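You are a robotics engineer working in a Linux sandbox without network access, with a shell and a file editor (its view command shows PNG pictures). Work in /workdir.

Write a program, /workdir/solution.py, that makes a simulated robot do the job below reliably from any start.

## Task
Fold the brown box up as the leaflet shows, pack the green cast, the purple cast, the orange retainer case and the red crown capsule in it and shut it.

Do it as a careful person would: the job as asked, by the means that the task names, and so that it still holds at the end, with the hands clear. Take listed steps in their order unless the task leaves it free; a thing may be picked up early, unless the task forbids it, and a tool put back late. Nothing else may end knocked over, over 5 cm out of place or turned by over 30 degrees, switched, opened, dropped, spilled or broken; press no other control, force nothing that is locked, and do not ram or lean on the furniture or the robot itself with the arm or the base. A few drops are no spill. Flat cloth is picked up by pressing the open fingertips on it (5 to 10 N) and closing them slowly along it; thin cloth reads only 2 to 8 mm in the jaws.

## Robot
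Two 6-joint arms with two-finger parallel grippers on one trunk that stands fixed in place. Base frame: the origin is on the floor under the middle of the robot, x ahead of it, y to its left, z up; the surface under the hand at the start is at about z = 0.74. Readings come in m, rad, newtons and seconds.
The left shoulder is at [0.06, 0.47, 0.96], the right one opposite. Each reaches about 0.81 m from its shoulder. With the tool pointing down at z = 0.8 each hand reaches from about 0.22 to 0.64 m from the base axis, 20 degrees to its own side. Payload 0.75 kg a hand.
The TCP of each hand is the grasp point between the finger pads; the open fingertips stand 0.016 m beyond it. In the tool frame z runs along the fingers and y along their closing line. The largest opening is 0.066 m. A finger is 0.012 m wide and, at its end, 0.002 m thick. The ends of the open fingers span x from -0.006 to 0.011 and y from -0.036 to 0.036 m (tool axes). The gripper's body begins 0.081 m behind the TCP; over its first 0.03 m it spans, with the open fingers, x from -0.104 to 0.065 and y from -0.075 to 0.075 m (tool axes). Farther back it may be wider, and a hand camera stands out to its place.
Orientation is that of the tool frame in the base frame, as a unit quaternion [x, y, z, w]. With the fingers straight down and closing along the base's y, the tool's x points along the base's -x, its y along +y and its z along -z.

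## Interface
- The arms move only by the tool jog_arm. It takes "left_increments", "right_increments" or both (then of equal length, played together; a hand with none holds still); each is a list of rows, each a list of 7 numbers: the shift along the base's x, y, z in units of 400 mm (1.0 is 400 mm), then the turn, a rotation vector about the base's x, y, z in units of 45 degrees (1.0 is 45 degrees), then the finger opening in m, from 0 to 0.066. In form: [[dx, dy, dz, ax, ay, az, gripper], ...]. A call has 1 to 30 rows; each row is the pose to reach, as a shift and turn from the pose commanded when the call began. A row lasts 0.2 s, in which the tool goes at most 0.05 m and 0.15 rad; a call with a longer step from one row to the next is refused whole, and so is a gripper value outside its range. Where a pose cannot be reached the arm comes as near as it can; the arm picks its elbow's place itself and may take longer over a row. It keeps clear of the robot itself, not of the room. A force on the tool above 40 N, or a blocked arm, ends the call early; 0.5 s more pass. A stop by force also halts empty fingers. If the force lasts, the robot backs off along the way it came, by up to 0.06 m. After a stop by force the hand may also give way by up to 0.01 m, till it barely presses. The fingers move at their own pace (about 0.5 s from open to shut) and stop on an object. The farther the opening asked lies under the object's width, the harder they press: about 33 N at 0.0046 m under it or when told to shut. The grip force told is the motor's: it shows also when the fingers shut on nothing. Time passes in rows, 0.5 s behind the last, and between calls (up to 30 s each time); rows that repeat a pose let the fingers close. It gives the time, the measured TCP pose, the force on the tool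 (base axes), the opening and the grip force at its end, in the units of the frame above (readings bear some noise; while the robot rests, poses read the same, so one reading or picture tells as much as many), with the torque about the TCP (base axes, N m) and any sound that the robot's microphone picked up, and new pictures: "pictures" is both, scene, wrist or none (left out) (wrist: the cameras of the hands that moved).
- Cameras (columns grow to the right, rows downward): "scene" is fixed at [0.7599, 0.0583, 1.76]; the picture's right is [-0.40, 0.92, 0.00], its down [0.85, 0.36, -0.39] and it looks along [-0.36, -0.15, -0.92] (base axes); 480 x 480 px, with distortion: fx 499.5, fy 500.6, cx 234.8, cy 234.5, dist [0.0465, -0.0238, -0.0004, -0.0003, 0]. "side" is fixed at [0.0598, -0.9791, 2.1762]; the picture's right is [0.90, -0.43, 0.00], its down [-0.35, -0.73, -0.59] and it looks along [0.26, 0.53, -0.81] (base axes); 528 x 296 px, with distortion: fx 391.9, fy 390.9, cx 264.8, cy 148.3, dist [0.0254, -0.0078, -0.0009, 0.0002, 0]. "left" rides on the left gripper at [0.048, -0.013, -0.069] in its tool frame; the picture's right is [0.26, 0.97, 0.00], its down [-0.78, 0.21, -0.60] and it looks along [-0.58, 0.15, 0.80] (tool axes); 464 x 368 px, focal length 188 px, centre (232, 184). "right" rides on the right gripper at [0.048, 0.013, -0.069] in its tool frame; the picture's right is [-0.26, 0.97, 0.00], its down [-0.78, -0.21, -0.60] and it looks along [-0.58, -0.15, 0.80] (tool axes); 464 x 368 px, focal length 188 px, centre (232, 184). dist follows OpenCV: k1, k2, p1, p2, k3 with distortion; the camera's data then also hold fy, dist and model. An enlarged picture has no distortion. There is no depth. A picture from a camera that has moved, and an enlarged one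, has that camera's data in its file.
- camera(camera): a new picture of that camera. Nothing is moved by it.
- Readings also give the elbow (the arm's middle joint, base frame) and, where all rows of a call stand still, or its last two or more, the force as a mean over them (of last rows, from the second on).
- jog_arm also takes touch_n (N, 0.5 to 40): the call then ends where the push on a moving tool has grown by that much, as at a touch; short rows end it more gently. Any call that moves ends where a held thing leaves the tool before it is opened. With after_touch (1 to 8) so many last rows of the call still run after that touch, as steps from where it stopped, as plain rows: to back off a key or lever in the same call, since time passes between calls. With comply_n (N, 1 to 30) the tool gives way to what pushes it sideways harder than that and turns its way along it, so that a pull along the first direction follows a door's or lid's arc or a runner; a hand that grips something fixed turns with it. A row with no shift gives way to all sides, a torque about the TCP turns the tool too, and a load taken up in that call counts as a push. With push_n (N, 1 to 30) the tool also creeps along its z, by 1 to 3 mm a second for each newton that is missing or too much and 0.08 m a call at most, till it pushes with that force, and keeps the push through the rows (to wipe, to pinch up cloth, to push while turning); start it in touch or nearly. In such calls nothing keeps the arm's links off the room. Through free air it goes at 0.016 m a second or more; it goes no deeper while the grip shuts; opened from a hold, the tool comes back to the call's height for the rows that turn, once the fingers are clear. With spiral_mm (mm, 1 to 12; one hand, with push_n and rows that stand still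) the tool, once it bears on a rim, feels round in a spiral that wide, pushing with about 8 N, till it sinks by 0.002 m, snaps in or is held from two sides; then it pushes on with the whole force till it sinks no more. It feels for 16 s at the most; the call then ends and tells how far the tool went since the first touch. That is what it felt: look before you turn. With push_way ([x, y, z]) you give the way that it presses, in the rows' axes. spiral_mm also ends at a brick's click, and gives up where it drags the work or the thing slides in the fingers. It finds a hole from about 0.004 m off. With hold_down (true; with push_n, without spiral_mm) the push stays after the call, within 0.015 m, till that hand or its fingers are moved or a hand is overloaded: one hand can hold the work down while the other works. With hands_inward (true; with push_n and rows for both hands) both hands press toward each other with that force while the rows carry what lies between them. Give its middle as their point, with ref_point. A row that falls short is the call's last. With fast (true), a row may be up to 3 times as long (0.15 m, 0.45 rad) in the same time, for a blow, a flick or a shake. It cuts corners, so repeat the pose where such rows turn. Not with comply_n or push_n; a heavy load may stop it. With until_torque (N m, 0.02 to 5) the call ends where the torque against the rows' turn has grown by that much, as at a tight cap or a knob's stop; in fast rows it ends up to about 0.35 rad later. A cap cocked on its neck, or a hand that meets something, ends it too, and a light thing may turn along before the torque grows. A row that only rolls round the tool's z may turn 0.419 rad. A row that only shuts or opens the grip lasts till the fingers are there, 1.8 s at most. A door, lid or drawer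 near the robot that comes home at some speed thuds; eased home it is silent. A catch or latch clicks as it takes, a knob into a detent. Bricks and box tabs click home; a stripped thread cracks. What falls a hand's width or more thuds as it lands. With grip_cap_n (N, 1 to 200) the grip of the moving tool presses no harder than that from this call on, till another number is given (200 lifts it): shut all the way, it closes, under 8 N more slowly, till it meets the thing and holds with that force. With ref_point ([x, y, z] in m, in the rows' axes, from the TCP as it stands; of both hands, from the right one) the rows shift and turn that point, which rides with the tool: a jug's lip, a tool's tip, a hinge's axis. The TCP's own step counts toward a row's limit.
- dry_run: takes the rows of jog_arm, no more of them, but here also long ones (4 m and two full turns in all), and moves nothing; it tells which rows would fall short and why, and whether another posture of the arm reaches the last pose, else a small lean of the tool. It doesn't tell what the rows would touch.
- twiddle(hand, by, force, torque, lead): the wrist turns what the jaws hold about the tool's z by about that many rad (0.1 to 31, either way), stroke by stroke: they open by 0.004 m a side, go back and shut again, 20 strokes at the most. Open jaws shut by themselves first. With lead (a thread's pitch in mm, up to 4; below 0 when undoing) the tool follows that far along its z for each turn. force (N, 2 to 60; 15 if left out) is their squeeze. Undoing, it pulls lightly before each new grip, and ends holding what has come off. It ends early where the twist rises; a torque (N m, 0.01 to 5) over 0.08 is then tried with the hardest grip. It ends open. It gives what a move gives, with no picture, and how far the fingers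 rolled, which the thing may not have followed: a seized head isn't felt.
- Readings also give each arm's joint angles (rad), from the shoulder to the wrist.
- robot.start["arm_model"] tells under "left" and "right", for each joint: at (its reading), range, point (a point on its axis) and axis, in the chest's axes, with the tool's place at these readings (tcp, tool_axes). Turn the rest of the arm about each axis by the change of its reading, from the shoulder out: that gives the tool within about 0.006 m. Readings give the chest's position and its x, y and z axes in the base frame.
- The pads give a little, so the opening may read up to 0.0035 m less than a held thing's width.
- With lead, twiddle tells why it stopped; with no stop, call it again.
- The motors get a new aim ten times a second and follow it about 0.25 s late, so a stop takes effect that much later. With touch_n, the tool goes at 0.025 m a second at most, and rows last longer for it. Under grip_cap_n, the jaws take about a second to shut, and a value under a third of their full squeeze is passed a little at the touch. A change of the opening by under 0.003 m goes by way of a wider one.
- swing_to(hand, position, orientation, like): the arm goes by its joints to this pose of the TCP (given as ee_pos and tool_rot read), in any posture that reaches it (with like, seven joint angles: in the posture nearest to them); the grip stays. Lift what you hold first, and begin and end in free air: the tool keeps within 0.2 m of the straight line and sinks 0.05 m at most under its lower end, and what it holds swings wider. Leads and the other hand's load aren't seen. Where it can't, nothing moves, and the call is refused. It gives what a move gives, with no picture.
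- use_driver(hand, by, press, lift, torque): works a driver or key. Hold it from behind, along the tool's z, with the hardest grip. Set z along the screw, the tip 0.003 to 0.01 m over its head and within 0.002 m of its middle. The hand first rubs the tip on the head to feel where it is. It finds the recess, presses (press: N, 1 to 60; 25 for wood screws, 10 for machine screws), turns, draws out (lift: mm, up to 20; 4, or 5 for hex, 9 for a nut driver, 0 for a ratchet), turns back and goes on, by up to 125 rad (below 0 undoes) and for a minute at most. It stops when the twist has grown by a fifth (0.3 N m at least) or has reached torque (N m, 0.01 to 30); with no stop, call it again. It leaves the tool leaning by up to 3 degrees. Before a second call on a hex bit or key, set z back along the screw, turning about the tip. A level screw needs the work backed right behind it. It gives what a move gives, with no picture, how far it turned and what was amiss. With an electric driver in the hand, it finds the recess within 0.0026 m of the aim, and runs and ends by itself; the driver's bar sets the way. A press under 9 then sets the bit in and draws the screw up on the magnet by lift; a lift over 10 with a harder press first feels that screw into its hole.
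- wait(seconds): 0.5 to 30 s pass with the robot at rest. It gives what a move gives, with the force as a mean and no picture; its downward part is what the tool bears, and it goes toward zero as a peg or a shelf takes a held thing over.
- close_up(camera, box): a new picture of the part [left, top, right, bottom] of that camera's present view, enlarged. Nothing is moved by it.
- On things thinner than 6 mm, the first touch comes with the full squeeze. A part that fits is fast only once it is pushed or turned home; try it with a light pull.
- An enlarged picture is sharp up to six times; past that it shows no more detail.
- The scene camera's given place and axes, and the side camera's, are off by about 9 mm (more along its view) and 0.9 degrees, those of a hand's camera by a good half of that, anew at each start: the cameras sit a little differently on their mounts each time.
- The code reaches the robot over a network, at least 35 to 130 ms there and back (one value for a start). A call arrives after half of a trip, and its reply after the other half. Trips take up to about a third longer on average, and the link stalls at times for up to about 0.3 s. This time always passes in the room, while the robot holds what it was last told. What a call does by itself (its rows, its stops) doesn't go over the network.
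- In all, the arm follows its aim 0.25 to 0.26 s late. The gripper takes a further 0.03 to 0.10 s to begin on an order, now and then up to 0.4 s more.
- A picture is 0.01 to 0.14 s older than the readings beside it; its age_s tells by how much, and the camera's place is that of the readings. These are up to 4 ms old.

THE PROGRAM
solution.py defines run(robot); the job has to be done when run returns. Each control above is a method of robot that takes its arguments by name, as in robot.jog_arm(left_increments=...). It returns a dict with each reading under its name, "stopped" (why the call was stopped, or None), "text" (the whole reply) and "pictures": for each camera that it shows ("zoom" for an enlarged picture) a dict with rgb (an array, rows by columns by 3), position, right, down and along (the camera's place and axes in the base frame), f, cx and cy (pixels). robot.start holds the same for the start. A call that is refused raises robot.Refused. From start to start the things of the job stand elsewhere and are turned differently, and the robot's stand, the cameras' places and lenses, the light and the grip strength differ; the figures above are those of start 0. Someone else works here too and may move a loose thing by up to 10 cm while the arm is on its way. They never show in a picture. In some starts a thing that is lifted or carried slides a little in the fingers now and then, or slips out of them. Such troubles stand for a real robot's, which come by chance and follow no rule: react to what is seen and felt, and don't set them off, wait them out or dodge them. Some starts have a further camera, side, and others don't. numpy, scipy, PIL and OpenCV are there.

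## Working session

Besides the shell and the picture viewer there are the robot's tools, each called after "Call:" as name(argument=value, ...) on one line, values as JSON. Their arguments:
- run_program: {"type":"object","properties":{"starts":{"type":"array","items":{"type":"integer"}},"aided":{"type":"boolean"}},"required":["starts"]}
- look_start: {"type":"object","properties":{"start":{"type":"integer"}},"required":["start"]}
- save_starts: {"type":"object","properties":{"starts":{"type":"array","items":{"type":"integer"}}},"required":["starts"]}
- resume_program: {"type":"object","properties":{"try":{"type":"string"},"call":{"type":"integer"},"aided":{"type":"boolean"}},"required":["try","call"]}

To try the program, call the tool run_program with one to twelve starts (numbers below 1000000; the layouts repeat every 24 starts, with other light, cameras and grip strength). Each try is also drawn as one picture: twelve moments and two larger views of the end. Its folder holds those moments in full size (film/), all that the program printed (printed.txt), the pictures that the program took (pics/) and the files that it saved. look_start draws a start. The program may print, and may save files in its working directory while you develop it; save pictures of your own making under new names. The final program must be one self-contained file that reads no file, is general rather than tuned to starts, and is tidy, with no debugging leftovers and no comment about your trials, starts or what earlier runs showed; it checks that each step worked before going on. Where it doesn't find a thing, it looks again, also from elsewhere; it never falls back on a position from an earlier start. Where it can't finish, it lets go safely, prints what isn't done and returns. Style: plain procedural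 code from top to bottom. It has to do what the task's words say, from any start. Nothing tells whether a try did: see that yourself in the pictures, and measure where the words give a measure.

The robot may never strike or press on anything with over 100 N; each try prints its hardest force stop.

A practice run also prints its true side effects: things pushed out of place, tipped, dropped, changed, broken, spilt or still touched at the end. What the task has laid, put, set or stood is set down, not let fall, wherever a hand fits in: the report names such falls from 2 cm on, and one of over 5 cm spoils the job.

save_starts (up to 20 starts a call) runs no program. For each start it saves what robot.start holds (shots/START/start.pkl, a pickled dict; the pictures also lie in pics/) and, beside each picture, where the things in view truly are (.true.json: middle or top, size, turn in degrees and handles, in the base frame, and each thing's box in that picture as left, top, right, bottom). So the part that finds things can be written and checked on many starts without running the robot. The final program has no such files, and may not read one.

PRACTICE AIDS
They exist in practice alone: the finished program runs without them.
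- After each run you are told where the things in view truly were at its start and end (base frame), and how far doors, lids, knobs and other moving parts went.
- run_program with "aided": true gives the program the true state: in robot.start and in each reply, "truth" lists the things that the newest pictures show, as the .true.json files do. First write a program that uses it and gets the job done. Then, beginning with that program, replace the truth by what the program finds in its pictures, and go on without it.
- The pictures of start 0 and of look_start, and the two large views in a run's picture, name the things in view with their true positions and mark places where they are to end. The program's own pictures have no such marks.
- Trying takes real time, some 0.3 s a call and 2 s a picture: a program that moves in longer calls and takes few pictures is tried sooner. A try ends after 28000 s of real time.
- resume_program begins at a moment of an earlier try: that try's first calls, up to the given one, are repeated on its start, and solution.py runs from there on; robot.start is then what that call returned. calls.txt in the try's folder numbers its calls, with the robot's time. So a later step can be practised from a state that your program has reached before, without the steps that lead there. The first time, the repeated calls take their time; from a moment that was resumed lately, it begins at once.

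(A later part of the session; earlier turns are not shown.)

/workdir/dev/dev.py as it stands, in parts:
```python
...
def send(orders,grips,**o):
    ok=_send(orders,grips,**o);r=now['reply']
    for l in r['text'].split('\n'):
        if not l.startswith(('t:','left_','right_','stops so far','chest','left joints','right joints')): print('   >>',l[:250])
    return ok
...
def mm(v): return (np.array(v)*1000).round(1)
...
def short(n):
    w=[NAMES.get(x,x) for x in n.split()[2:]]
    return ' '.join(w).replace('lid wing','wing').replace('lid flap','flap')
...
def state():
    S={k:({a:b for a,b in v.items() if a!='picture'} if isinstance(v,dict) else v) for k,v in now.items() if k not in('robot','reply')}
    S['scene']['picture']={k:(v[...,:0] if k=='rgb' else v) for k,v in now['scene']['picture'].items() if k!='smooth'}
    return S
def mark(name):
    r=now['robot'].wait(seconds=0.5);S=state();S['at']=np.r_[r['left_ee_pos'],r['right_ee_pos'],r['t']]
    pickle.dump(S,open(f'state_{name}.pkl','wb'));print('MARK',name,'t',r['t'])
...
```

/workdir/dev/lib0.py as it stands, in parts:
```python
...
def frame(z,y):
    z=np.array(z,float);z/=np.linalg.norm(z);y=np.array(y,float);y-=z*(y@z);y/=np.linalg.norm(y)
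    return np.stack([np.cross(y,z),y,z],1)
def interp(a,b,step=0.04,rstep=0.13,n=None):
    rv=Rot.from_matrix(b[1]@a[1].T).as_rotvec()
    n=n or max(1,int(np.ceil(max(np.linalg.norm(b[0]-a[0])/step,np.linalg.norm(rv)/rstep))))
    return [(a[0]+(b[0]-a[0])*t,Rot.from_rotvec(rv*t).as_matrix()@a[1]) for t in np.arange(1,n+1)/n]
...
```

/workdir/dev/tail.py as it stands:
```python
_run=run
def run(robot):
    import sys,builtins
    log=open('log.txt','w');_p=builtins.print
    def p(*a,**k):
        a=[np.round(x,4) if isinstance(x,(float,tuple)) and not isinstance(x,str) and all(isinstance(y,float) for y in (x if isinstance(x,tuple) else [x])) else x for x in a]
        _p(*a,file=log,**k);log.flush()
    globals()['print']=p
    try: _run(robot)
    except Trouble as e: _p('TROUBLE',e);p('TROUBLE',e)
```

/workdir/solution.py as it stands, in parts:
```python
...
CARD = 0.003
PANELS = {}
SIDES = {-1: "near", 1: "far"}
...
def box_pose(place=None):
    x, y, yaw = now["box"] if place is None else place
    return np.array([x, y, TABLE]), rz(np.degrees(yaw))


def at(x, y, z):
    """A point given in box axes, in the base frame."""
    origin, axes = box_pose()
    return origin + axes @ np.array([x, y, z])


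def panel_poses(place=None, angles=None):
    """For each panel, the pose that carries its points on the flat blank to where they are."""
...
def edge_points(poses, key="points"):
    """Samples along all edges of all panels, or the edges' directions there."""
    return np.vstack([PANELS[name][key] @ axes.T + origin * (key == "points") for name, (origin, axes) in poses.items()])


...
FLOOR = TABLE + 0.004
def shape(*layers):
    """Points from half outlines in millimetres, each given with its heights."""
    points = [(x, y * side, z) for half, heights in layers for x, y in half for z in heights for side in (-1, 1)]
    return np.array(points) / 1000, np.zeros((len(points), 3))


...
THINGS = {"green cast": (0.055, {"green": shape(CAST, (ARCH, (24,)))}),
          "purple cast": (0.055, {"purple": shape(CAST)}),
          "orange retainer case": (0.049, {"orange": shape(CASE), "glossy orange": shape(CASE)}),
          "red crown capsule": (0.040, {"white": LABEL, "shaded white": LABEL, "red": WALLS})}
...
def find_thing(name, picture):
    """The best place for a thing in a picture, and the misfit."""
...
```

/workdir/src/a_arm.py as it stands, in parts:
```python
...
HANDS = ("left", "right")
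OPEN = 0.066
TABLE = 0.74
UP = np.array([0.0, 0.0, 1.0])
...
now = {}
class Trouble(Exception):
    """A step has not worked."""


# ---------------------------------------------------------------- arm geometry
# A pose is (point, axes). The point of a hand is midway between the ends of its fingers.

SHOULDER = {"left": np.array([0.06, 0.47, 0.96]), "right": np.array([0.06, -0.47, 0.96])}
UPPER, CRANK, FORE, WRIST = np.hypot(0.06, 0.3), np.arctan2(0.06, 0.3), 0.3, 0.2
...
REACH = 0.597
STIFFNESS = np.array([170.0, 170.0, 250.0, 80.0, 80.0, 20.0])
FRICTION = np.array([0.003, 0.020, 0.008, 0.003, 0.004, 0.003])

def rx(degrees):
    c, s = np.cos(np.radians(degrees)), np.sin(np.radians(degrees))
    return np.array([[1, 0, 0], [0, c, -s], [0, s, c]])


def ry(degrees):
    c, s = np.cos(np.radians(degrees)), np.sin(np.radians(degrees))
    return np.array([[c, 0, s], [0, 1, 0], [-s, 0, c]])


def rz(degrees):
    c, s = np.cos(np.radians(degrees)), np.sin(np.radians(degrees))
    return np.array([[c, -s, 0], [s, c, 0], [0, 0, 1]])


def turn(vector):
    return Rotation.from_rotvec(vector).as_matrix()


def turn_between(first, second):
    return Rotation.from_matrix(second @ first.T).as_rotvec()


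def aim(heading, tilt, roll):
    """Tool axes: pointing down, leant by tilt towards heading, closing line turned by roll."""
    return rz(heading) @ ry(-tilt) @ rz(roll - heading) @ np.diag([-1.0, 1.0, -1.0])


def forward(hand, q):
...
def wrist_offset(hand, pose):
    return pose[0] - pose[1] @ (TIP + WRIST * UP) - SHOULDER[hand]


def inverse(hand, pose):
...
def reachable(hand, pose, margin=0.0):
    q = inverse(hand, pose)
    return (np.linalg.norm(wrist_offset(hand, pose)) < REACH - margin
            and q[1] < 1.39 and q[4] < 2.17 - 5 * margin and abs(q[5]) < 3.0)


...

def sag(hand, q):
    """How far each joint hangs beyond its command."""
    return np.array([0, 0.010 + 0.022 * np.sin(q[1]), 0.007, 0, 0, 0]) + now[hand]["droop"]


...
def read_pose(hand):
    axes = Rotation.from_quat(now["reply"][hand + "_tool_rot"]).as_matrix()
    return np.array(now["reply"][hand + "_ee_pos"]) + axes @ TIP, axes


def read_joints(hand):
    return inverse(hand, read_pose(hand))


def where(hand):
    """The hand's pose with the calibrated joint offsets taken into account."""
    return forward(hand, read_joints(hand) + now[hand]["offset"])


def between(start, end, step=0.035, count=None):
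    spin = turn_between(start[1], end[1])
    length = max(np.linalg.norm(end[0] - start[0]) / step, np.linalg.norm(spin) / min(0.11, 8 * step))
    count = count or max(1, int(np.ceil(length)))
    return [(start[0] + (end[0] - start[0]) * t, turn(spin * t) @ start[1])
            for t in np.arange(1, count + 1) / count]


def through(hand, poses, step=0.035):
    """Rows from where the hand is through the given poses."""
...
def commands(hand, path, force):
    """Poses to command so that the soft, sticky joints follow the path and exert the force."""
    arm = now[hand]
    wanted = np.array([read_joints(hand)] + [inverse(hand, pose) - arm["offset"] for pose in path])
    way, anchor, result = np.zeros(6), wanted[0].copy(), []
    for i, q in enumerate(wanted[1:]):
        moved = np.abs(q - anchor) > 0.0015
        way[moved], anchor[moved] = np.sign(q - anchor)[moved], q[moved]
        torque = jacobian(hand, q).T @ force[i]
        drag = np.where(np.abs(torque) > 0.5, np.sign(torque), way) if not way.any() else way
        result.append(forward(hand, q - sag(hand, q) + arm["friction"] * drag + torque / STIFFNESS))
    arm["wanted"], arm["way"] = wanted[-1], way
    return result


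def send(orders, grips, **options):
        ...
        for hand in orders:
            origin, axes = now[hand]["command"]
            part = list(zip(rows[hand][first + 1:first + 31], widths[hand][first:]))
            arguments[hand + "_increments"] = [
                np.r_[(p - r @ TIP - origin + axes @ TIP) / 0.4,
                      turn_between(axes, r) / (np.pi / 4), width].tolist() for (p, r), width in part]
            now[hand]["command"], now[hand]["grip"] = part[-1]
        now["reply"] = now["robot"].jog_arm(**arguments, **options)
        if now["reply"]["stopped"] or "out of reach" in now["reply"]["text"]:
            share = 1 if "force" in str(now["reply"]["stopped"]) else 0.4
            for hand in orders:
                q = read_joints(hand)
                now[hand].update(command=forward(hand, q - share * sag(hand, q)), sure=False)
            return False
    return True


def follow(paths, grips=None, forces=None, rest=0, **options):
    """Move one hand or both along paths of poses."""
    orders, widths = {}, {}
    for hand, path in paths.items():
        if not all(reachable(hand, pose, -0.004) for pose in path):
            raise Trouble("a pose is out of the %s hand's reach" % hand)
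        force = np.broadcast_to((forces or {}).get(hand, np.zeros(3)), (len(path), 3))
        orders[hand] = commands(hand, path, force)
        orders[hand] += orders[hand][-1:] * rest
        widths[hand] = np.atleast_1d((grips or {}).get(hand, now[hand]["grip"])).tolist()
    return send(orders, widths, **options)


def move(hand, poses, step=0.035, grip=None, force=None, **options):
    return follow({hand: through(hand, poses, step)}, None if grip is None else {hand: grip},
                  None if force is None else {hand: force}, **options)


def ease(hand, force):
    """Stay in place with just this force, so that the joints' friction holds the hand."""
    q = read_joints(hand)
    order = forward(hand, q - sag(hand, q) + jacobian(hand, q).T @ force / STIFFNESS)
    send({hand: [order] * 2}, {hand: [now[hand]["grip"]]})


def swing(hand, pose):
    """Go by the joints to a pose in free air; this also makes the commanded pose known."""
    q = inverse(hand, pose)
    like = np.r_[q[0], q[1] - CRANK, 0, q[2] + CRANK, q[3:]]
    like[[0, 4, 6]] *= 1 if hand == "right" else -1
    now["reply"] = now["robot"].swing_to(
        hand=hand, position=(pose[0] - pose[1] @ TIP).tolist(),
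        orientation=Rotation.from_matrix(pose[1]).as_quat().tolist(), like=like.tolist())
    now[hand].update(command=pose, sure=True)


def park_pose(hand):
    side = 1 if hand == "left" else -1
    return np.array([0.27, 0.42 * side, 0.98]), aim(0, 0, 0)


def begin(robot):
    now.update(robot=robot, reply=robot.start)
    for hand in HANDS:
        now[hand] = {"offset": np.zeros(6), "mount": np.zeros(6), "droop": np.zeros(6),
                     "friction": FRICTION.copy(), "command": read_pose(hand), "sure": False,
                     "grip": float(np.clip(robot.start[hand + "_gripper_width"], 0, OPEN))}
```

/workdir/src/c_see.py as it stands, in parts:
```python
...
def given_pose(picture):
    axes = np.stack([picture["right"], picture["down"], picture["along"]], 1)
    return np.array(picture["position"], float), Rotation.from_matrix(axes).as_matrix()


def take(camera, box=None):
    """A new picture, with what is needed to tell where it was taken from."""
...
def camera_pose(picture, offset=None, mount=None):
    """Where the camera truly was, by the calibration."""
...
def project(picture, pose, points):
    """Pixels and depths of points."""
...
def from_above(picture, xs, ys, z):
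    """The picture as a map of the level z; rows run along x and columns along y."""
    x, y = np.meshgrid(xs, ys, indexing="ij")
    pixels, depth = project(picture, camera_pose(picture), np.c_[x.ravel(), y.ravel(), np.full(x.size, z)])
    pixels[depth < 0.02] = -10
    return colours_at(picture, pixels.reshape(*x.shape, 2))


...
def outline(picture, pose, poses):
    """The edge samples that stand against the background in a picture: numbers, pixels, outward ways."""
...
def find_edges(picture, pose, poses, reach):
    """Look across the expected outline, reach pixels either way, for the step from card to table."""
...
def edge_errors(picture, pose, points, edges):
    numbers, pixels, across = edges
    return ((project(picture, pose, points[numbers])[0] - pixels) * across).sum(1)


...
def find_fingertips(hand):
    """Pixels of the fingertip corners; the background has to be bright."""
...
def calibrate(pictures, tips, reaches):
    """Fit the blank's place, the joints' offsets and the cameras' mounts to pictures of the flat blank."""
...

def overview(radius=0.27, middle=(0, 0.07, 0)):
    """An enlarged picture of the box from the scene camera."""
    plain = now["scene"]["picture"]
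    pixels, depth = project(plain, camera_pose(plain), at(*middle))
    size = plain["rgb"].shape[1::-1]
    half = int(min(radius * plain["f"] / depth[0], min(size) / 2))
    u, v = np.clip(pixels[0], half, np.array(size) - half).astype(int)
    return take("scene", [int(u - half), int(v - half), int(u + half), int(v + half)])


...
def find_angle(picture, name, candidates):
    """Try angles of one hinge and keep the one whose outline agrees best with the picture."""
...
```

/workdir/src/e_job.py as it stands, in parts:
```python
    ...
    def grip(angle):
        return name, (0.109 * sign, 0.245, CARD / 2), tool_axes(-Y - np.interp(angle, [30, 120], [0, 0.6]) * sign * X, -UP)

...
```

```bash
cd /workdir && cp -r src bak/src_040 && python3 - <<'E'
f='src/a_arm.py';t=open(f).read()
t=t.replace('''        if now["reply"]["stopped"] or "out of reach" in now["reply"]["text"]:
            share = 1 if "force" in str(now["reply"]["stopped"]) else 0.4
            for hand in orders:
                q = read_joints(hand)
                now[hand].update(command=forward(hand, q - share * sag(hand, q)), sure=False)
            return False
    return True
''','''        stopped = now["reply"]["stopped"] or ""
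        if stopped or "out of reach" in now["reply"]["text"]:
            for hand in HANDS:
                if hand in orders or hand in stopped:
                    q = read_joints(hand)
                    share = 1 if "force" in stopped else 0.4
                    now[hand].update(command=forward(hand, q - share * sag(hand, q)), sure=False)
            return False
    return True
''')
t=t.replace('''def swing(hand, pose):''','''def grip(hand, width, cap=200):
    """Open or shut the fingers where the hand is; gives the opening that they come to."""
    send({hand: [now[hand]["command"]] * 2}, {hand: [width]}, grip_cap_n=cap)
    return opening(hand)


def opening(hand):
    return now["reply"][hand + "_gripper_width"]


def pause(seconds):
    now["reply"] = now["robot"].wait(seconds=seconds)


def swing(hand, pose):''')
t=t.replace('''    return np.array([0, 0.010 + 0.022 * np.sin(q[1]), 0.007, 0, 0, 0]) + now[hand]["droop"]''','''    return np.array([0, 0.010 + 0.022 * np.sin(q[1]), 0.007, 0, 0, 0])''')
t=t.replace('def sag(hand, q):','def sag(q):').replace('sag(hand, q)','sag(q)').replace('arm["friction"]','FRICTION')
t=t.replace('''    arm["wanted"], arm["way"] = wanted[-1], way
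''','').replace('''    arm = now[hand]
    wanted = np.array([read_joints(hand)] + [inverse(hand, pose) - arm["offset"] for pose in path])''','''    wanted = np.array([read_joints(hand)] + [inverse(hand, pose) - now[hand]["offset"] for pose in path])''')
t=t[:t.index('def begin(robot):')]+'''def begin(robot):
    now.update(robot=robot, reply=robot.start, angles={}, box=np.array([0.4, 0.0, 0.0]),
               scene={"picture": dict(robot.start["pictures"]["scene"], camera="scene")})
    for hand in HANDS:
        point, axes = read_pose(hand)
        lens, lens_axes = given_pose(robot.start["pictures"][hand])
        now[hand] = {"command": (point, axes), "sure": False, "grip": min(opening(hand), OPEN), "press": 0,
                     "lens": (axes.T @ (lens - point), axes.T @ lens_axes)}
    forget_calibration()


def forget_calibration():
    for camera in HANDS + ("scene",):
        now[camera].update(offset=np.zeros(6), mount=np.zeros(6))
'''
t=t.replace('''    """A step has not worked."""
''','''    """A step has not worked."""


def check(condition, complaint):
    if not condition:
        raise Trouble(complaint)
''')
t=t.replace('''        if not all(reachable(hand, pose, -0.004) for pose in path):
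            raise Trouble("a pose is out of the %s hand's reach" % hand)
''','''        check(all(reachable(hand, pose, -0.004) for pose in path), "a pose is out of the %s hand's reach" % hand)
''')
t=t.replace('''def move(hand, poses, step=0.035, grip=None, force=None, **options):
    return follow({hand: through(hand, poses, step)}, None if grip is None else {hand: grip},''','''def move(hand, poses, step=0.035, width=None, force=None, **options):
    return follow({hand: through(hand, poses, step)}, None if width is None else {hand: width},''')
open(f,'w').write(t)

f='src/c_see.py';t=open(f).read()
a=t.index('def overview(');t=t[:a]+'''def find_angle(pictures, name, candidates):
    """Try angles of one hinge and keep the one whose outline agrees best with the pictures."""
    scores = np.zeros(len(candidates))
    for picture in pictures:
        pose = camera_pose(picture)
        for i, angle in enumerate(candidates):
            poses = panel_poses(angles={name: angle})
            edges = find_edges(picture, pose, poses, 4)
            scores[i] += np.exp(-(edge_errors(picture, pose, edge_points(poses), edges) / 3) ** 2).sum()
    now["angles"][name] = float(candidates[scores.argmax()])
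    return now["angles"][name]


def close_view(middle, radius):
    """An enlarged picture of a place from the scene camera."""
    plain = now["scene"]["picture"]
    pixels, depth = project(plain, camera_pose(plain), middle)
    size = plain["rgb"].shape[1::-1]
    half = int(min(radius * plain["f"] / depth[0], min(size) / 2))
    u, v = np.clip(pixels[0], half, np.array(size) - half).astype(int)
    return take("scene", [int(u - half), int(v - half), int(u + half), int(v + half)])


def overview():
    return close_view(at(0, 0.07, 0), 0.27)
'''
open(f,'w').write(t)
E
cat > src/d_hands.py <<'E'


# ---------------------------------------------------------------- what the hands do
# Points and tool axes given to these functions are in box axes; poses are in the base frame.

def placed(point, axes):
    return at(*point), box_pose()[1] @ axes


def in_box(point):
    origin, axes = box_pose()
    return axes.T @ (point - origin)


def raised(pose, height):
    return pose[0] + height * UP, pose[1]


def backed(pose, distance):
    return pose[0] - distance * pose[1][:, 2], pose[1]


def within_reach(hand, pose):
    """The pose, drawn towards the shoulder if it lies too far."""
    w = wrist_offset(hand, pose)
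    return pose[0] - w * max(0, 1 - (REACH - 0.015) / np.linalg.norm(w)), pose[1]


def lean_for(hand, point):
    """Tool axes that lean away from the shoulder as far as the point needs."""
    reach = at(*point) - SHOULDER[hand]
    heading = np.degrees(np.arctan2(reach[1], reach[0]))
    tilt = np.degrees(np.arcsin(np.clip((np.hypot(*reach[:2]) - 0.56) / 0.216, 0.3, 0.7)))
    return box_pose()[1].T @ aim(heading, tilt, heading)


def travel(hand, pose, width, height=0.09):
    """Go up to a safe height, across, and down to the pose."""
    over = [within_reach(hand, raised(p, max(0, TABLE + height - p[0][2]))) for p in (where(hand), pose)]
    if not now[hand]["sure"]:
        move(hand, over[:1], 0.025)
        swing(hand, read_pose(hand))
    first = through(hand, over[:1], 0.025)
    path = first + between(*over) + between(over[1], pose, 0.025)
    follow({hand: path}, {hand: [now[hand]["grip"]] * len(first) + [width]})


def press(hand, point, axes, force):
    """Hold the card down with the shut fingers."""
    pose = placed(np.add(point, [0, 0, 0.006 * np.sqrt(1 - axes[2, 2] ** 2)]), axes)
    travel(hand, raised(pose, 0.01), 0.0)
    move(hand, [pose], 0.004)
    now[hand]["press"] = force
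    follow({hand: [where(hand)] * 3}, forces={hand: np.outer([0.4, 0.7, 1], -force * UP)}, rest=1)


def release(hand):
    """Take the load off a hand before opening and lifting it, so that the box stays where it is."""
    pose, force, now[hand]["press"] = where(hand), now[hand]["press"], 0
    pinching = now[hand]["grip"] == 0 and opening(hand) > 0.0008
    rows = between(pose, within_reach(hand, backed(pose, 0.05) if pinching else raised(pose, 0.03)), 0.012)
    path = [pose] * (6 if pinching else 3) + rows
    widths = [now[hand]["grip"]] * 3 + [min(OPEN, opening(hand) + 0.025)] * pinching
    follow({hand: path}, {hand: widths}, {hand: np.outer(np.r_[0.6, 0.3, np.zeros(len(path) - 2)], -force * UP)})


def park(hand):
    """Let go, and take the hand out of the way over the top of the box."""
    if now[hand]["press"] or (now[hand]["grip"] == 0 and opening(hand) > 0.0008):
        release(hand)
    if np.linalg.norm(where(hand)[0] - park_pose(hand)[0]) > 0.03 or not now[hand]["sure"]:
        points = edge_points(panel_poses())
        passed = points[:, 1] < where(hand)[0][1] + 0.03 if hand == "right" else points[:, 1] > where(hand)[0][1] - 0.1
        travel(hand, park_pose(hand), OPEN, points[passed, 2].max(initial=TABLE + 0.04) + 0.05 - TABLE)


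def drag(goal, contacts):
    """Drag the box to a new place with the hands pressing on it."""
    for hand, point in contacts.items():
        press(hand, point, lean_for(hand, point), 11)
    start = now["box"].copy()
    held = {hand: (in_box(where(hand)[0]), where(hand)[1]) for hand in contacts}
    count = 2 + int(np.abs((goal - start) * [1, 1, 0.15]).max() / 0.008)
    poses = [box_pose(start + (goal - start) * t) for t in np.arange(1, count + 1) / count]
    paths = {hand: [(origin + turned @ point, axes) for origin, turned in poses]
             for hand, (point, axes) in held.items()}
    for pull in (5, 7, 9, 11):
        forces = {}
        for hand, path in paths.items():
            ways = np.diff([where(hand)[0]] + [point for point, _ in path], axis=0) * [1, 1, 0]
            forces[hand] = pull * ways / (np.linalg.norm(ways, axis=1, keepdims=True) + 1e-4) - 11 * UP
        follow(paths, forces=forces)
        paths = {hand: between(where(hand), path[-1], 0.005) for hand, path in paths.items()
                 if np.linalg.norm((where(hand)[0] - path[-1][0])[:2]) > 0.004}
        if not paths:
            break
    now["box"] = goal.copy()
    for hand in contacts:
        ease(hand, -8 * UP)
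        now[hand]["press"] = 8
    for hand in contacts:
        release(hand)


def fingertip(hand, way):
    """Where the inner corner of the finger on the tool's +y (way 1) or -y (way -1) side is."""
    point, axes = where(hand)
    return in_box(point + axes[:, 1] * way * opening(hand) / 2)


def finger_at(point, axes, way, width):
    return placed(point - axes[:, 1] * way * width / 2, axes)


def polar(point, hinge):
    """Angle and radius of a point about a hinge: a point on it, the way at 0 degrees and the way at 90."""
    out, up = (point - hinge[0]) @ hinge[1], (point - hinge[0]) @ hinge[2]
    return (np.degrees(np.arctan2(up, out)) + 60) % 360 - 60, np.hypot(out, up)


def on_arc(hinge, angle, radius):
    return hinge[0] + radius * (np.cos(np.radians(angle)) * hinge[1] + np.sin(np.radians(angle)) * hinge[2])


def catch_edge(hand, hinge, radius, axes):
    """Set the outer finger on the table beside an edge and slide it against the edge, or under it."""
    edge, outward = on_arc(hinge, 0, radius), hinge[1]
    travel(hand, finger_at(edge + 0.009 * outward + 0.016 * UP, axes, -1, OPEN), OPEN)
    move(hand, [finger_at(edge + 0.008 * outward, axes, -1, OPEN)], 0.004, force=-3 * UP)
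    start = fingertip(hand, -1)
    end = start - outward * ((start - edge) @ outward + 0.001)
    move(hand, [finger_at(end, axes, -1, OPEN)], 0.003, force=-10 * box_pose()[1] @ outward - 7 * UP, rest=1)
    return polar(fingertip(hand, -1), hinge)


def sweep(hand, hinge, stages):
    """Lead the outer fingertip round a hinge; gives its angle and radius.

    A stage is the angle, the radius, the tool's axes, and the forces towards the hinge and round it.
    """
    path, forces = [], []
    for (a0, r0, axes0, *f0), (a1, r1, axes1, *f1) in zip(stages, stages[1:]):
        spin, length = turn_between(axes0, axes1), np.hypot(np.radians(a1 - a0) * r1, r1 - r0)
        count = 1 + int(max(length / (0.004 + r1 / 60), np.linalg.norm(spin) / 0.06))
        for t in np.arange(1, count + 1) / count:
            angle, (inward, onward) = a0 + (a1 - a0) * t, np.add(f0, np.subtract(f1, f0) * t)
            path.append(finger_at(on_arc(hinge, angle, r0 + (r1 - r0) * t), turn(spin * t) @ axes0, -1, opening(hand)))
            forces.append(box_pose()[1] @ (on_arc(hinge, angle + 90, onward) - on_arc(hinge, angle, inward)))
    follow({hand: path}, forces={hand: np.array(forces)})
    return polar(fingertip(hand, -1), hinge)


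def bend(hand, hinge, stages):
    """Sweep, push on until the last angle is reached, and stay there so that the crease sets."""
    goal, radius, axes, inward, onward = stages[-1]
    angle = sweep(hand, hinge, stages)[0]
    for _ in range(3):
        if angle > goal - 2.5:
            break
        onward += min(2.5, 0.7 + 0.2 * (goal - angle))
        angle = sweep(hand, hinge, [(angle, radius, axes, inward, onward), (goal, radius, axes, inward, onward)])[0]
    ease(hand, box_pose()[1] @ (on_arc(hinge, angle + 90, 0.75 * onward) - hinge[0]))
    pause(14)


def lead(hand, stages):
    """Lead the inner fingertip along straight lines; a stage is its place, the tool's axes, opening and force."""
    path, widths, forces = [], [], []
    for first, second in zip(stages, stages[1:]):
        rows = between(first[:2], second[:2], 0.005)
        for t, (point, axes) in zip(np.arange(1, len(rows) + 1) / len(rows), rows):
            widths.append(first[2] + (second[2] - first[2]) * t)
            path.append(finger_at(point, axes, 1, widths[-1]))
            forces.append(box_pose()[1] @ (first[3] + (second[3] - first[3]) * t))
    follow({hand: path}, {hand: widths}, {hand: np.array(forces)})


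def pinch(hand, pose, width, height=0.09):
    """Come along a panel from beyond its edge and shut the fingers on it."""
    travel(hand, backed(pose, 0.048), width, height)
    move(hand, [pose], 0.012)
    follow({hand: [pose] * 3}, {hand: 0.0}, grip_cap_n=200)
    check_pinch(hand)


def check_pinch(hand):
    check(0.0008 < opening(hand) < 0.014, "the %s hand has no hold of the card" % hand)


def on_panel(name, point, along, angles=None):
    """The pose of a hand that pinches a panel, from its point and its fingers' way on the flat blank."""
    origin, axes = panel_poses(angles=angles)[name]
    along = along / np.linalg.norm(along)
    return origin + axes @ np.r_[point, CARD / 2], axes @ np.stack([np.cross(-UP, along), -UP, along], 1)


def spread(stages, count):
    """Rows of values that run evenly through the stages."""
    stages = np.array(stages, float)
    steps = np.linspace(0, len(stages) - 1, count * (len(stages) - 1) + 1)[1:]
    return np.stack([np.interp(steps, np.arange(len(stages)), column) for column in stages.T], 1)
E
cat > src/e_find.py <<'E'


# ---------------------------------------------------------------- finding and placing the box

# Views of the flat blank for the right hand: place over the base, heading, tilt, roll.
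VIEWS = [((0.0, -0.03, 0.21), 50, 12, 60), ((0.0, -0.06, 0.13), 90, 30, 90), ((0.03, -0.09, 0.10), 130, 25, 100),
         ((-0.05, -0.05, 0.12), 10, 35, 60), ((-0.03, -0.08, 0.12), 50, 10, -10), ((0.0, -0.05, 0.14), 80, 35, 155)]
X, Y = np.eye(3)[:2]


def wide_views():
    """Pictures of the table: from the scene camera first, then from each hand."""
    yield take("scene")
    for hand, side in (("right", 1), ("left", -1)):
        travel(hand, (np.array([0.38, -0.3 * side, 1.08]), aim(0, 0, 90 * side)), OPEN)
        picture = take(hand)
        park(hand)
        yield picture


def find_box():
    """Park the hands and search the table for the box; gives the picture that shows it."""
    for hand in HANDS:
        park(hand)
    for picture in wide_views():
        for span in (30, 180):
            score, place = match_box(picture, now["box"], span)
            if score > 0.8:
                if (np.abs(place - now["box"]) > [0.008, 0.008, 0.06]).any():
                    now["box"] = place
                return picture
    raise Trouble("the box is not to be seen")


def find_table_edge(picture):
    """How far ahead the table begins: the first place behind which all is bright."""
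    xs = np.arange(0.14, 0.38, 0.002)
    red = from_above(picture, xs, np.arange(-0.15, 0.3, 0.01), TABLE)[..., 0]
    dark = red < 0.5 * np.percentile(red[-20:], 75)
    dark = cv2.morphologyEx(dark.astype("u1"), cv2.MORPH_OPEN, np.ones((3, 1)))
    edges = xs[::-1][dark[::-1].argmax(0)]
    edges = edges[edges < 0.35]
    return np.percentile(edges, 85) if len(edges) > 5 else 0.3


def survey():
    """Find the blank and calibrate both arms and all cameras on its outline."""
    forget_calibration()
    for hand in HANDS:
        swing(hand, park_pose(hand))
    plain, tips = find_box(), {}
    pictures = [overview()]
    for hand, side in (("right", 1), ("left", -1)):
        for i, ((x, y, z), heading, tilt, roll) in enumerate(VIEWS):
            point = at(0, 0.0 if side > 0 else 0.06, 0) + [x, y * side, z]
            pose = within_reach(hand, (point, aim(heading * side, tilt, roll * side)))
            if reachable(hand, pose):
                move(hand, [pose], width=OPEN, rest=1)
                pictures.append(take(hand))
                if i > 0 and hand not in tips:
                    tips[hand] = find_fingertips(hand)
        move(hand, [park_pose(hand)])
    pictures.append(overview())
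    agreeing = calibrate(pictures, tips, (30, 24, 14, 8, 5, 4))
    check(min(agreeing) > 40 and 0.7 < agreeing[-1] / agreeing[0] < 1.4, "the pictures of the blank do not agree")
    now["edge"] = find_table_edge(plain)


def look():
    """Find the box afresh, with the hands out of the way."""
    picture = find_box()
    track([overview() if picture["camera"] == "scene" else picture], (), (18, 10, 5, 3))


def inspect(back=0.0):
    """A picture of the box from the right hand, from in front and above."""
    pose = within_reach("right", placed((0, back - 0.16, 0.16), aim(90, 0, 90)))
    travel("right", pose, OPEN, 0.16)
    pause(0.5)
    return take("right")


def refine():
    """Make sure that the box which a hand holds is where it was thought to be, and note its small shift."""
    before = now["box"].copy()
    agreeing = sum(track([overview()], (), (10, 5, 3)).values())
    if agreeing < 40 or (np.abs(now["box"] - before) > [0.012, 0.012, 0.08]).any():
        now["box"] = before
        check(sum(track([take("left"), take("right")], (), (5, 3)).values()) > 40, "the box is not where it was")


def hold(hand, point, axes, force):
    if not now[hand]["press"]:
        press(hand, point, axes, force)
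        refine()


def place_blank(x, y, yaw):
    """Drag the blank to where both hands reach what comes next."""
    goal, tolerance = np.array([x, y, np.radians(yaw)]), np.array([0.008, 0.01, 0.07])
    for attempt in range(4):
        if (np.abs(goal - now["box"]) < tolerance * (1 + 0.15 * attempt)).all():
            return
        for hand in HANDS:
            park(hand)
        beyond = np.clip((goal - now["box"]) * (0.12 + 0.2 * attempt), -1.5 * tolerance, 1.5 * tolerance)
        drag(goal + beyond, {"right": (0, -0.11, CARD), "left": (0, 0.19, CARD)})
        look()
    check((np.abs(goal - now["box"]) < 2 * tolerance).all(), "the blank does not slide to its place")


def hold_front_wall():
    if not now["right"]["press"]:
        pinch("right", placed((0, -0.0782, 0.016), aim(90, 0, 0)), 0.035)
        tip_box([0], 14)
        refine()


def tip_box(angles, force):
    """Tip the box about its front edge with the hand that holds the front wall."""
    poses = [placed(rx(max(0, angle - 6)) @ [0, 0.0048, 0.016] - 0.083 * Y, aim(90, angle, 0)) for angle in angles]
    move("right", poses, 0.008, force=-force * UP)
    now["right"]["press"] = force


def place_box():
    """Tow the box by its front wall to where the hands reach its back, its lid and all of its inside."""
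    goal, axes = np.array([max(0.385, now["edge"] + 0.075), -0.025, np.radians(-3)]), aim(90, 0, 0)
    for _ in range(2):
        if (np.abs(goal - now["box"]) < [0.012, 0.012, 0.052]).all():
            return
        for hand in HANDS:
            park(hand)
        pinch("right", placed((0, -0.0782, 0.016), axes), 0.035)
        point, now["box"] = in_box(where("right")[0]), goal.copy()
        move("right", [raised(where("right"), 0.003), raised(placed(point, axes), 0.003), placed(point, axes)], 0.008)
        look()
    check((np.abs(goal - now["box"]) < [0.02, 0.02, 0.09]).all(), "the box does not slide to its place")
E
cat > src/f_fold.py <<'E'


# ---------------------------------------------------------------- folding

def crease_far_side():
    """Hold the far side down and lift the opposite edge, so that the far side stays a little raised.

    The edge is lifted by the friction of one fingertip, which the gripper keeps pressed against it.
    """
    spot = (0.112, 0.04, CARD)
    hold("right", spot, lean_for("right", spot), 20)
    hinge, axes = (np.array([0.0915, 0.066, CARD / 2]), -X, UP), ry(-12) @ aim(0, 0, -90)
    catch_edge("left", hinge, 0.2282, axes)
    grip("left", 0.0, cap=4)
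    angle, radius = polar(fingertip("left", -1), hinge)
    lifted = sweep("left", hinge, [(angle, radius, axes, 6, 0), (7, radius, axes, 6, 1), (33, radius, axes, 6, 2.5)])
    pause(4)
    held = opening("left") > 0.012 and lifted[1] > radius - 0.012
    sweep("left", hinge, [(33, radius, axes, 5, 0), (14, radius, axes, 4, 0)])
    grip("left", OPEN)
    sweep("left", hinge, [(14, radius + 0.006, axes, 0, 0), (14, radius + 0.014, axes, 0, 0)])
    release("right")
    check(held, "the fingertip does not hold the card's edge")
    now["angles"]["far side"] = 11


def crease_near_side():
    """Hold the near side down and tip the box up by the far side, so that the near side stays a little raised."""
    hold("left", (-0.112, 0.055, CARD), aim(-90, 20, -90), 20)
    lean = ry(90 - now["angles"]["far side"])
    axes = lean @ aim(90, 15 + max(0, now["box"][0] - 0.375) * 250, 90)
    pinch("right", placed(lean @ UP * 0.02 + [0.0915, 0, CARD / 2], axes), 0.03)
    (point, axes), centre = where("right"), at(-0.0915, 0, CARD / 2)
    turns = [turn(box_pose()[1] @ Y * angle) for angle in np.radians(np.linspace(0, -37, 15))]
    arc = [(centre + turned @ (point - centre), turned @ axes) for turned in turns]
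    follow({"right": arc[1:]}, forces={"right": 3 * UP})
    pause(4)
    check_pinch("right")
    follow({"right": arc[-2:5:-1]})
    release("right")
    release("left")
    now["angles"]["near side"] = 12


def fold_side(sign):
    """Get a finger under a side and bend it far past upright, so that it springs back to upright."""
    name, (hand, helper) = SIDES[sign] + " side", HANDS[::-sign]
    place_blank(max(0.375, now["edge"] + 0.11), 0.045, -25)
    if now["angles"].get(name, 0) < 6:
        crease_far_side() if sign > 0 else crease_near_side()
        look()
    along = -0.055 if sign > 0 else 0.06
    hold(helper, (-0.01 * sign, -0.7 * along, CARD), aim(-90 * sign, 33, -90 * sign - 30), 22)
    lean = 12 + max(0, now["box"][0] - 0.375) * 300 * (sign > 0)
    low, high = (ry(tilt * sign) @ aim(90 * sign, lean, 90 * sign) for tilt in (20, 8))
    hinge = np.array([0.0915 * sign, along, CARD / 2]), sign * X, UP
    angle, radius = catch_edge(hand, hinge, 0.042, low)
    bend(hand, hinge, [(angle, radius, low, 9, 2), (20, radius, low, 7, 6), (45, radius - 0.002, low, 3, 6),
                       (75, 0.035, high, 0, 5), (130, 0.035, high, 0, 5), (147, 0.035, high, 0, 9)])
    sweep(hand, hinge, [(142, 0.035, high, 0, 4), (76, 0.037, high, 0, 0), (68, 0.06, high, 0, 0)])
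    now["angles"][name] = 89
    for each in HANDS:
        park(each)
    pictures = [overview(), inspect()]
    track(pictures, (), (10, 5))
    find_angle(pictures, name, np.arange(0, 116, 5))
    track(pictures, (name,), (5, 3))
    park("right")
    check(now["angles"][name] > 80, "the %s does not stand" % name)


def fold_ear(sign, end):
    """Pinch an ear and twist it round into the box; end is -1 at the front and 1 at the back."""
    if end < 0:
        hand, name = "right", SIDES[sign] + " front ear"
        place_blank(max(0.385, now["edge"] + 0.075), 0.03, 0)
        hold("left", (0, 0.07, CARD), aim(-90, 40, 0), 16)
    else:
        hand, name = "left", SIDES[sign] + " back ear"
        place_box()
        hold("right", (0, -0.078, 0.048), aim(90, 35, 0), 22)
    pivot = np.array([0.092 * sign, 0.0782 * end, 0.011])
    tilt = np.degrees(np.arcsin(np.clip((np.hypot(*(at(*pivot) - SHOULDER[hand])[:2]) - 0.57) / 0.216, 0, 0.15)))

    def pose(angle):
        return placed(pivot + rz(angle * sign * end) @ Y * 0.036 * end, aim(-50 * end, tilt, (angle - 90) * sign * end))

    start = now["angles"].get(name, -15)
    pinch(hand, pose(start), 0.055)
    follow({hand: [pose(angle) for angle in np.arange(start + 5, 141, 5)]})
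    pause(13)
    check_pinch(hand)
    follow({hand: [pose(angle) for angle in np.arange(133, 80, -7)]})
    release(hand)
    now["angles"][name] = 84


def raise_front_wall():
    """Lift the front edge and plough under it until the front wall stands against the ears."""
    hold("left", (0, 0.04, CARD), aim(-90, 42, 0), 24)
    low, high, hinge = aim(90, 20, 0), aim(90, 10, 0), (np.array([0, -0.0816, CARD / 2]), -Y, UP)
    angle, start = catch_edge("right", hinge, 0.0954, low)
    angle, radius = sweep("right", hinge, [(angle, start, low, 6, 0), (12, start, low, 6.5, 1.5)])
    sweep("right", hinge, [(angle, radius, low, 6, 2), (22, 0.091, low, 5, 3), (40, 0.089, low, 3, 3)])
    sweep("right", hinge, [(40, 0.089, low, 3, 3), (46, 0.06, low, 3, 4), (60, 0.042, low, 1, 5), (76, 0.04, high, 0, 4)])
    pause(4)
    sweep("right", hinge, [(76, 0.04, high, 0, 2), (60, 0.07, high, 0, 0), (52, 0.115, high, 0, 0)])
    picture = inspect(-0.05)
    check(find_angle([picture, overview()], "front wall", np.arange(0, 91, 4)) > 25, "the front wall stays down")


def roll_inner_wall():
    """Push the inner wall over the ears and down, and pinch it against the front wall until its tabs click."""
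    hold("left", (0, 0.04, CARD), aim(-90, 42, 0), 24)
    stages = [(np.array([0, y, z]) / 1000, aim(90, tilt, 0), width / 1000, np.array([0, onward, -down]))
              for y, z, tilt, width, onward, down in (
                  (-168, 52, 24, 0, 0, 0), (-120, 66, 24, 30, 0, 0), (-92, 88, 24, 56, 1, 0), (-75, 87, 24, 56, 6, 3),
                  (-61, 79, 24, 56, 4, 6), (-50, 64, 24, 56, 1, 7), (-48, 55, 22, 42, 0, 7), (-48, 44, 14, 39, 0, 10),
                  (-48, 30, 8, 38, 0, 9), (-51, 17, 2, 35, 0, 6), (-56, 11, 2, 30, 0, 3))]
    travel("right", placed(*stages[0][:2]), 0.0, 0.11)
    lead("right", stages)
    move("right", [placed((0, -0.078, 0.012), aim(90, 4, 0))], 0.003, width=0.0, rest=2)
    point, clicks = in_box(where("right")[0]), now["reply"]["text"].count("click")
    for force, tilt, cap in ((16, -5, 20), (22, 4, 20), (22, -5, 20), (28, 4, 26), (28, -5, 26), (28, 4, 14)):
        if clicks >= 2:
            break
        follow({"right": between(where("right"), placed(point, aim(90, tilt, 0)), count=4)},
               forces={"right": -force * UP}, rest=1, grip_cap_n=cap)
        clicks += now["reply"]["text"].count("click")
    ease("right", -5 * UP)
    check(clicks, "the tabs do not click into their slots")
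    now["angles"].update({"front wall": 90, "wall top": 85, "inner wall": 95, "far front ear": 90, "near front ear": 90})
    look()


def raise_back_wall():
    """Tip the box to get a finger under the flap, and lift the lid until the back wall stands against the ears."""
    place_box()
    park("left")
    park("right")
    axes, hinge = aim(-90, 36, 0), (np.array([0, 0.0816, CARD / 2]), Y, UP)
    hold_front_wall()
    tip_box([6, 12], 2)
    travel("left", finger_at(on_arc(hinge, 1.2, 0.25), axes, -1, OPEN), OPEN, 0.12)
    sweep("left", hinge, [(1.2, 0.25, axes, 0, 0), (1.2, 0.222, axes, 0, 0), (10, 0.222, axes, 0, 0)])
    tip_box([6, -4], 10)
    sweep("left", hinge, [(10, 0.222, axes, 0, 1), (60, 0.22, axes, 0, 2), (90, 0.216, axes, 0, 2), (103, 0.216, axes, 0, 2)])
    pause(10)
    sweep("left", hinge, [(103, 0.216, axes, 0, 1), (50, 0.222, axes, 0, 0), (46, 0.27, axes, 0, 0)])
    tip_box([0], 14)
    now["angles"].update({"back wall": 43, "lid": 5})
    look_at_lid()
    check(now["angles"]["back wall"] > 25, "the back wall stays down")


def look_at_lid():
    park("left")
    pictures = [overview()]
    find_angle(pictures, "back wall", np.arange(0, 80, 2))
    track(pictures, ("back wall", "lid"), (8, 4, 3))


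def fold_wing(sign):
    """Pinch a wing from beyond the lid's edge and twist it far past square."""
    name = SIDES[sign] + " wing"
    hold_front_wall()
    look_at_lid()

    def pose(angle):
        return on_panel(name, (0.109 * sign, 0.245), -Y - np.interp(angle, [30, 120], [0, 0.6]) * sign * X, {name: angle})

    start = now["angles"].get(name, 0)
    pinch("left", pose(start), OPEN, 0.26)
    follow({"left": [pose(angle) for angle in np.arange(start + 5, 156, 5)]})
    pause(12)
    check_pinch("left")
    follow({"left": [pose(angle) for angle in np.arange(148, 90, -7)]})
    release("left")
    now["angles"][name] = 88


def fold_flap():
    """Pinch the flap and bend it past square."""
    hold_front_wall()
    look_at_lid()
    wall, lid, flap = (now["angles"].get(name, 0) for name in ("back wall", "lid", "flap"))

    def pose(*angles):
        return on_panel("flap", (0, 0.29), -Y, dict(zip(("back wall", "lid", "flap"), angles)))

    pinch("left", pose(wall, lid, flap), OPEN, 0.26)
    follow({"left": [pose(*row) for row in spread([(wall, lid, flap), (35, 8, 50), (25, 8, 100)], 13)]})
    pause(6)
    check_pinch("left")
    follow({"left": [pose(*row) for row in spread([(25, 8, 100), (43, 5, 55)], 10)]})
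    release("left")
    now["angles"].update({"back wall": 43, "lid": 5, "flap": 56})
    park("left")
    park("right")
    look_at_lid()
E
cat > src/g_pack.py <<'E'


# ---------------------------------------------------------------- packing

# Where each thing goes in the box, clear of the room that the wings and the flap will need.
CELLS = {"green cast": (-0.038, 0.039), "purple cast": (0.038, 0.039),
         "orange retainer case": (-0.038, -0.027), "red crown capsule": (0.038, -0.027)}
GRIP_HEIGHT, CARRY_HEIGHT = 0.0115, 0.072


def thing_views():
    """Pictures of the tray and the box: from the hand where it is, from the scene camera, then from elsewhere."""
    yield take("right")
    park("right")
    yield close_view(np.array([0.42, -0.17, TABLE]), 0.3)
    for x, y, roll in ((0.42, -0.38, 90), (now["box"][0], now["box"][1] - 0.09, 90), (0.3, -0.25, 0), (0.5, -0.2, -130)):
        travel("right", within_reach("right", (np.array([x, y, TABLE + 0.16]), aim(0, 0, roll))), OPEN, 0.16)
        yield take("right")


def search(name):
    """The place of a thing, from the first picture that shows it well, or else from the best one."""
    best = None, np.inf
    for picture in thing_views():
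        best = min(best, find_thing(name, picture), key=lambda found: found[1])
        if best[1] < 0.0013:
            break
    check(best[1] < 0.004, "the %s is not to be seen" % name)
    return best[0]


def is_packed(name, place):
    points = next(iter(THINGS[name][1].values()))[0] @ rz(np.degrees(place[2])).T + [place[0], place[1], FLOOR]
    x, y, _ = np.array([in_box(point) for point in points]).T
    near_cell = np.linalg.norm(in_box(np.r_[place[:2], FLOOR])[:2] - CELLS[name]) < 0.016
    return near_cell and np.abs(x).max() < 0.082 and -0.063 < y.min() and y.max() < 0.08


def grasp_pose(place, tilt):
    """The fingers close along the thing's x axis, and the hand leans across it, away from the shoulder."""
    reach = place[:2] - SHOULDER["right"][:2]
    lowest = np.degrees(np.arctan2(reach[1], reach[0])) - 65
    roll = (np.degrees(place[2]) + 90 - lowest) % 180 + lowest
    return np.r_[place[:2], TABLE + GRIP_HEIGHT], aim(roll, tilt, roll)


def pick(name, place, tilt):
    """Look at the thing from close by until it lies under the hand, take it and lift it."""
    for _ in range(4):
        if name == "red crown capsule":
            place[2] = (place[2] + np.pi / 4) % (np.pi / 2) - np.pi / 4
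        pose = grasp_pose(place, tilt)
        if np.linalg.norm(where("right")[0] - backed(pose, 0.06)[0]) < 0.008 \
                and np.linalg.norm(turn_between(where("right")[1], pose[1])) < 0.15:
            break
        travel("right", backed(pose, 0.06), OPEN, 0.085)
        pause(0.5)
        place, misfit = find_thing(name, take("right"))
        check(misfit < 0.006, "the %s is no longer where it was" % name)
    move("right", [backed(pose, 0.035)], 0.008)
    move("right", [pose], 0.008)
    width = grip("right", 0.0, cap=22)
    if abs(width + 0.001 - THINGS[name][0]) > 0.01 and width < 0.018:
        grip("right", OPEN)
        raise Trouble("the fingers have missed the %s" % name)
    height = where("right")[0][2] - TABLE
    move("right", [raised(where("right"), CARRY_HEIGHT - height)], 0.012)
    check(opening("right") > 0.018, "the %s has slipped from the fingers" % name)
    return height


def put(name, height, tilt):
    """Carry the held thing to its cell, set it on the floor of the box and let go."""
    pose = placed((*CELLS[name], height - 0.001), aim(90, tilt, 90))
    for goal, step in ((raised(pose, CARRY_HEIGHT - height), 0.02), (raised(pose, 0.012), 0.01), (pose, 0.004)):
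        move("right", [goal], step, force=-4 * UP * (goal is pose))
        check(opening("right") > 0.018, "the %s has slipped from the fingers" % name)
    grip("right", min(OPEN, opening("right") + 0.012))
    move("right", [backed(where("right"), 0.09)], 0.012)
    grip("right", OPEN)


def pack(name):
    place = search(name)
    if not is_packed(name, place):
        tilt = 10 + max(0, now["box"][0] - 0.385) * 280
        put(name, pick(name, place, tilt), tilt)
        check(is_packed(name, search(name)), "the %s does not lie in its place" % name)
E
cat > src/h_shut.py <<'E'


# ---------------------------------------------------------------- shutting

def outside_of(name, along, wall, lid, flap=0):
    """A point on the outer face of the lid or its flap, this far from its crease, in box axes."""
    origin, axes = panel_poses(angles={"back wall": wall, "lid": lid, "flap": flap})[name]
    return in_box(origin + axes @ [0, PANELS[name]["pivot"][1] + along, 0])


def lid_finger(wall, lid, along, tilt):
    """The left hand's pose with its front finger on the lid; the other finger comes to lie behind the back wall."""
    return finger_at(outside_of("lid", along, wall, lid), aim(-90, tilt, 0), -1, OPEN)


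def flap_finger(lid, flap, along):
    """The right hand's pose with its shut fingers on the outside of the flap."""
    return placed(outside_of("flap", along, 91, lid, flap) - 0.0014 * Y, aim(90, 45, 0))


def shut_lid():
    """Bring the lid over with the left hand, steer the flap behind the front wall with the right, and press it home."""
    look()
    look_at_lid()
    wall, lid, ahead = now["angles"]["back wall"], now["angles"]["lid"], box_pose()[1] @ Y
    hold("right", (0, -0.0785, 0.047), aim(90, 50, 0), 20)
    start = lid_finger(wall - 8, lid, 0.14, 52)
    travel("left", backed(start, 0.05), OPEN, 0.22)
    move("left", [start], 0.015)
    stages = [(wall - 8, lid, 0.14, 52), (65, 8, 0.135, 48), (91, 14, 0.125, 44), (91, 30, 0.095, 40),
              (91, 42, 0.07, 36), (91, 55, 0.052, 33), (91, 67, 0.05, 31)]
    follow({"left": [lid_finger(*row) for row in spread(stages, 7)]})
    follow({"left": [lid_finger(91, 67, along, 31) for along in (0.053, 0.056, 0.059, 0.06)]},
           forces={"left": -3 * UP - 3 * ahead})
    now["angles"].update({"back wall": 91, "lid": 67})
    ease("right", -3 * UP)
    now["right"]["press"] = 0
    move("right", [backed(where("right"), 0.04), backed(flap_finger(67, 40, 0.022), 0.02)], 0.012)
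    track([overview()], ("lid", "flap"), (8, 4, 3))
    follow({"right": [flap_finger(*row) for row in spread([(67, 40, 0.022), (67, 80, 0.02), (68, 108, 0.018)], 5)]},
           forces={"right": ahead * np.linspace(0, 7, 10)[:, None]})
    for stages in ([(68, 108, 31), (75, 110, 25)], [(75, 110, 25), (81, 110, 20)]):
        rows = spread(stages, 4)
        follow({"right": [flap_finger(lid, flap, 0.016) for lid, flap, tilt in rows],
                "left": [lid_finger(91, lid, 0.061, tilt) for lid, flap, tilt in rows]},
               forces={"right": 7 * ahead - 2 * UP, "left": -6 * UP - 5 * ahead})
    move("right", [raised(backed(where("right"), 0.02), 0.01)], 0.008)
    axes = aim(90, 8, 0)
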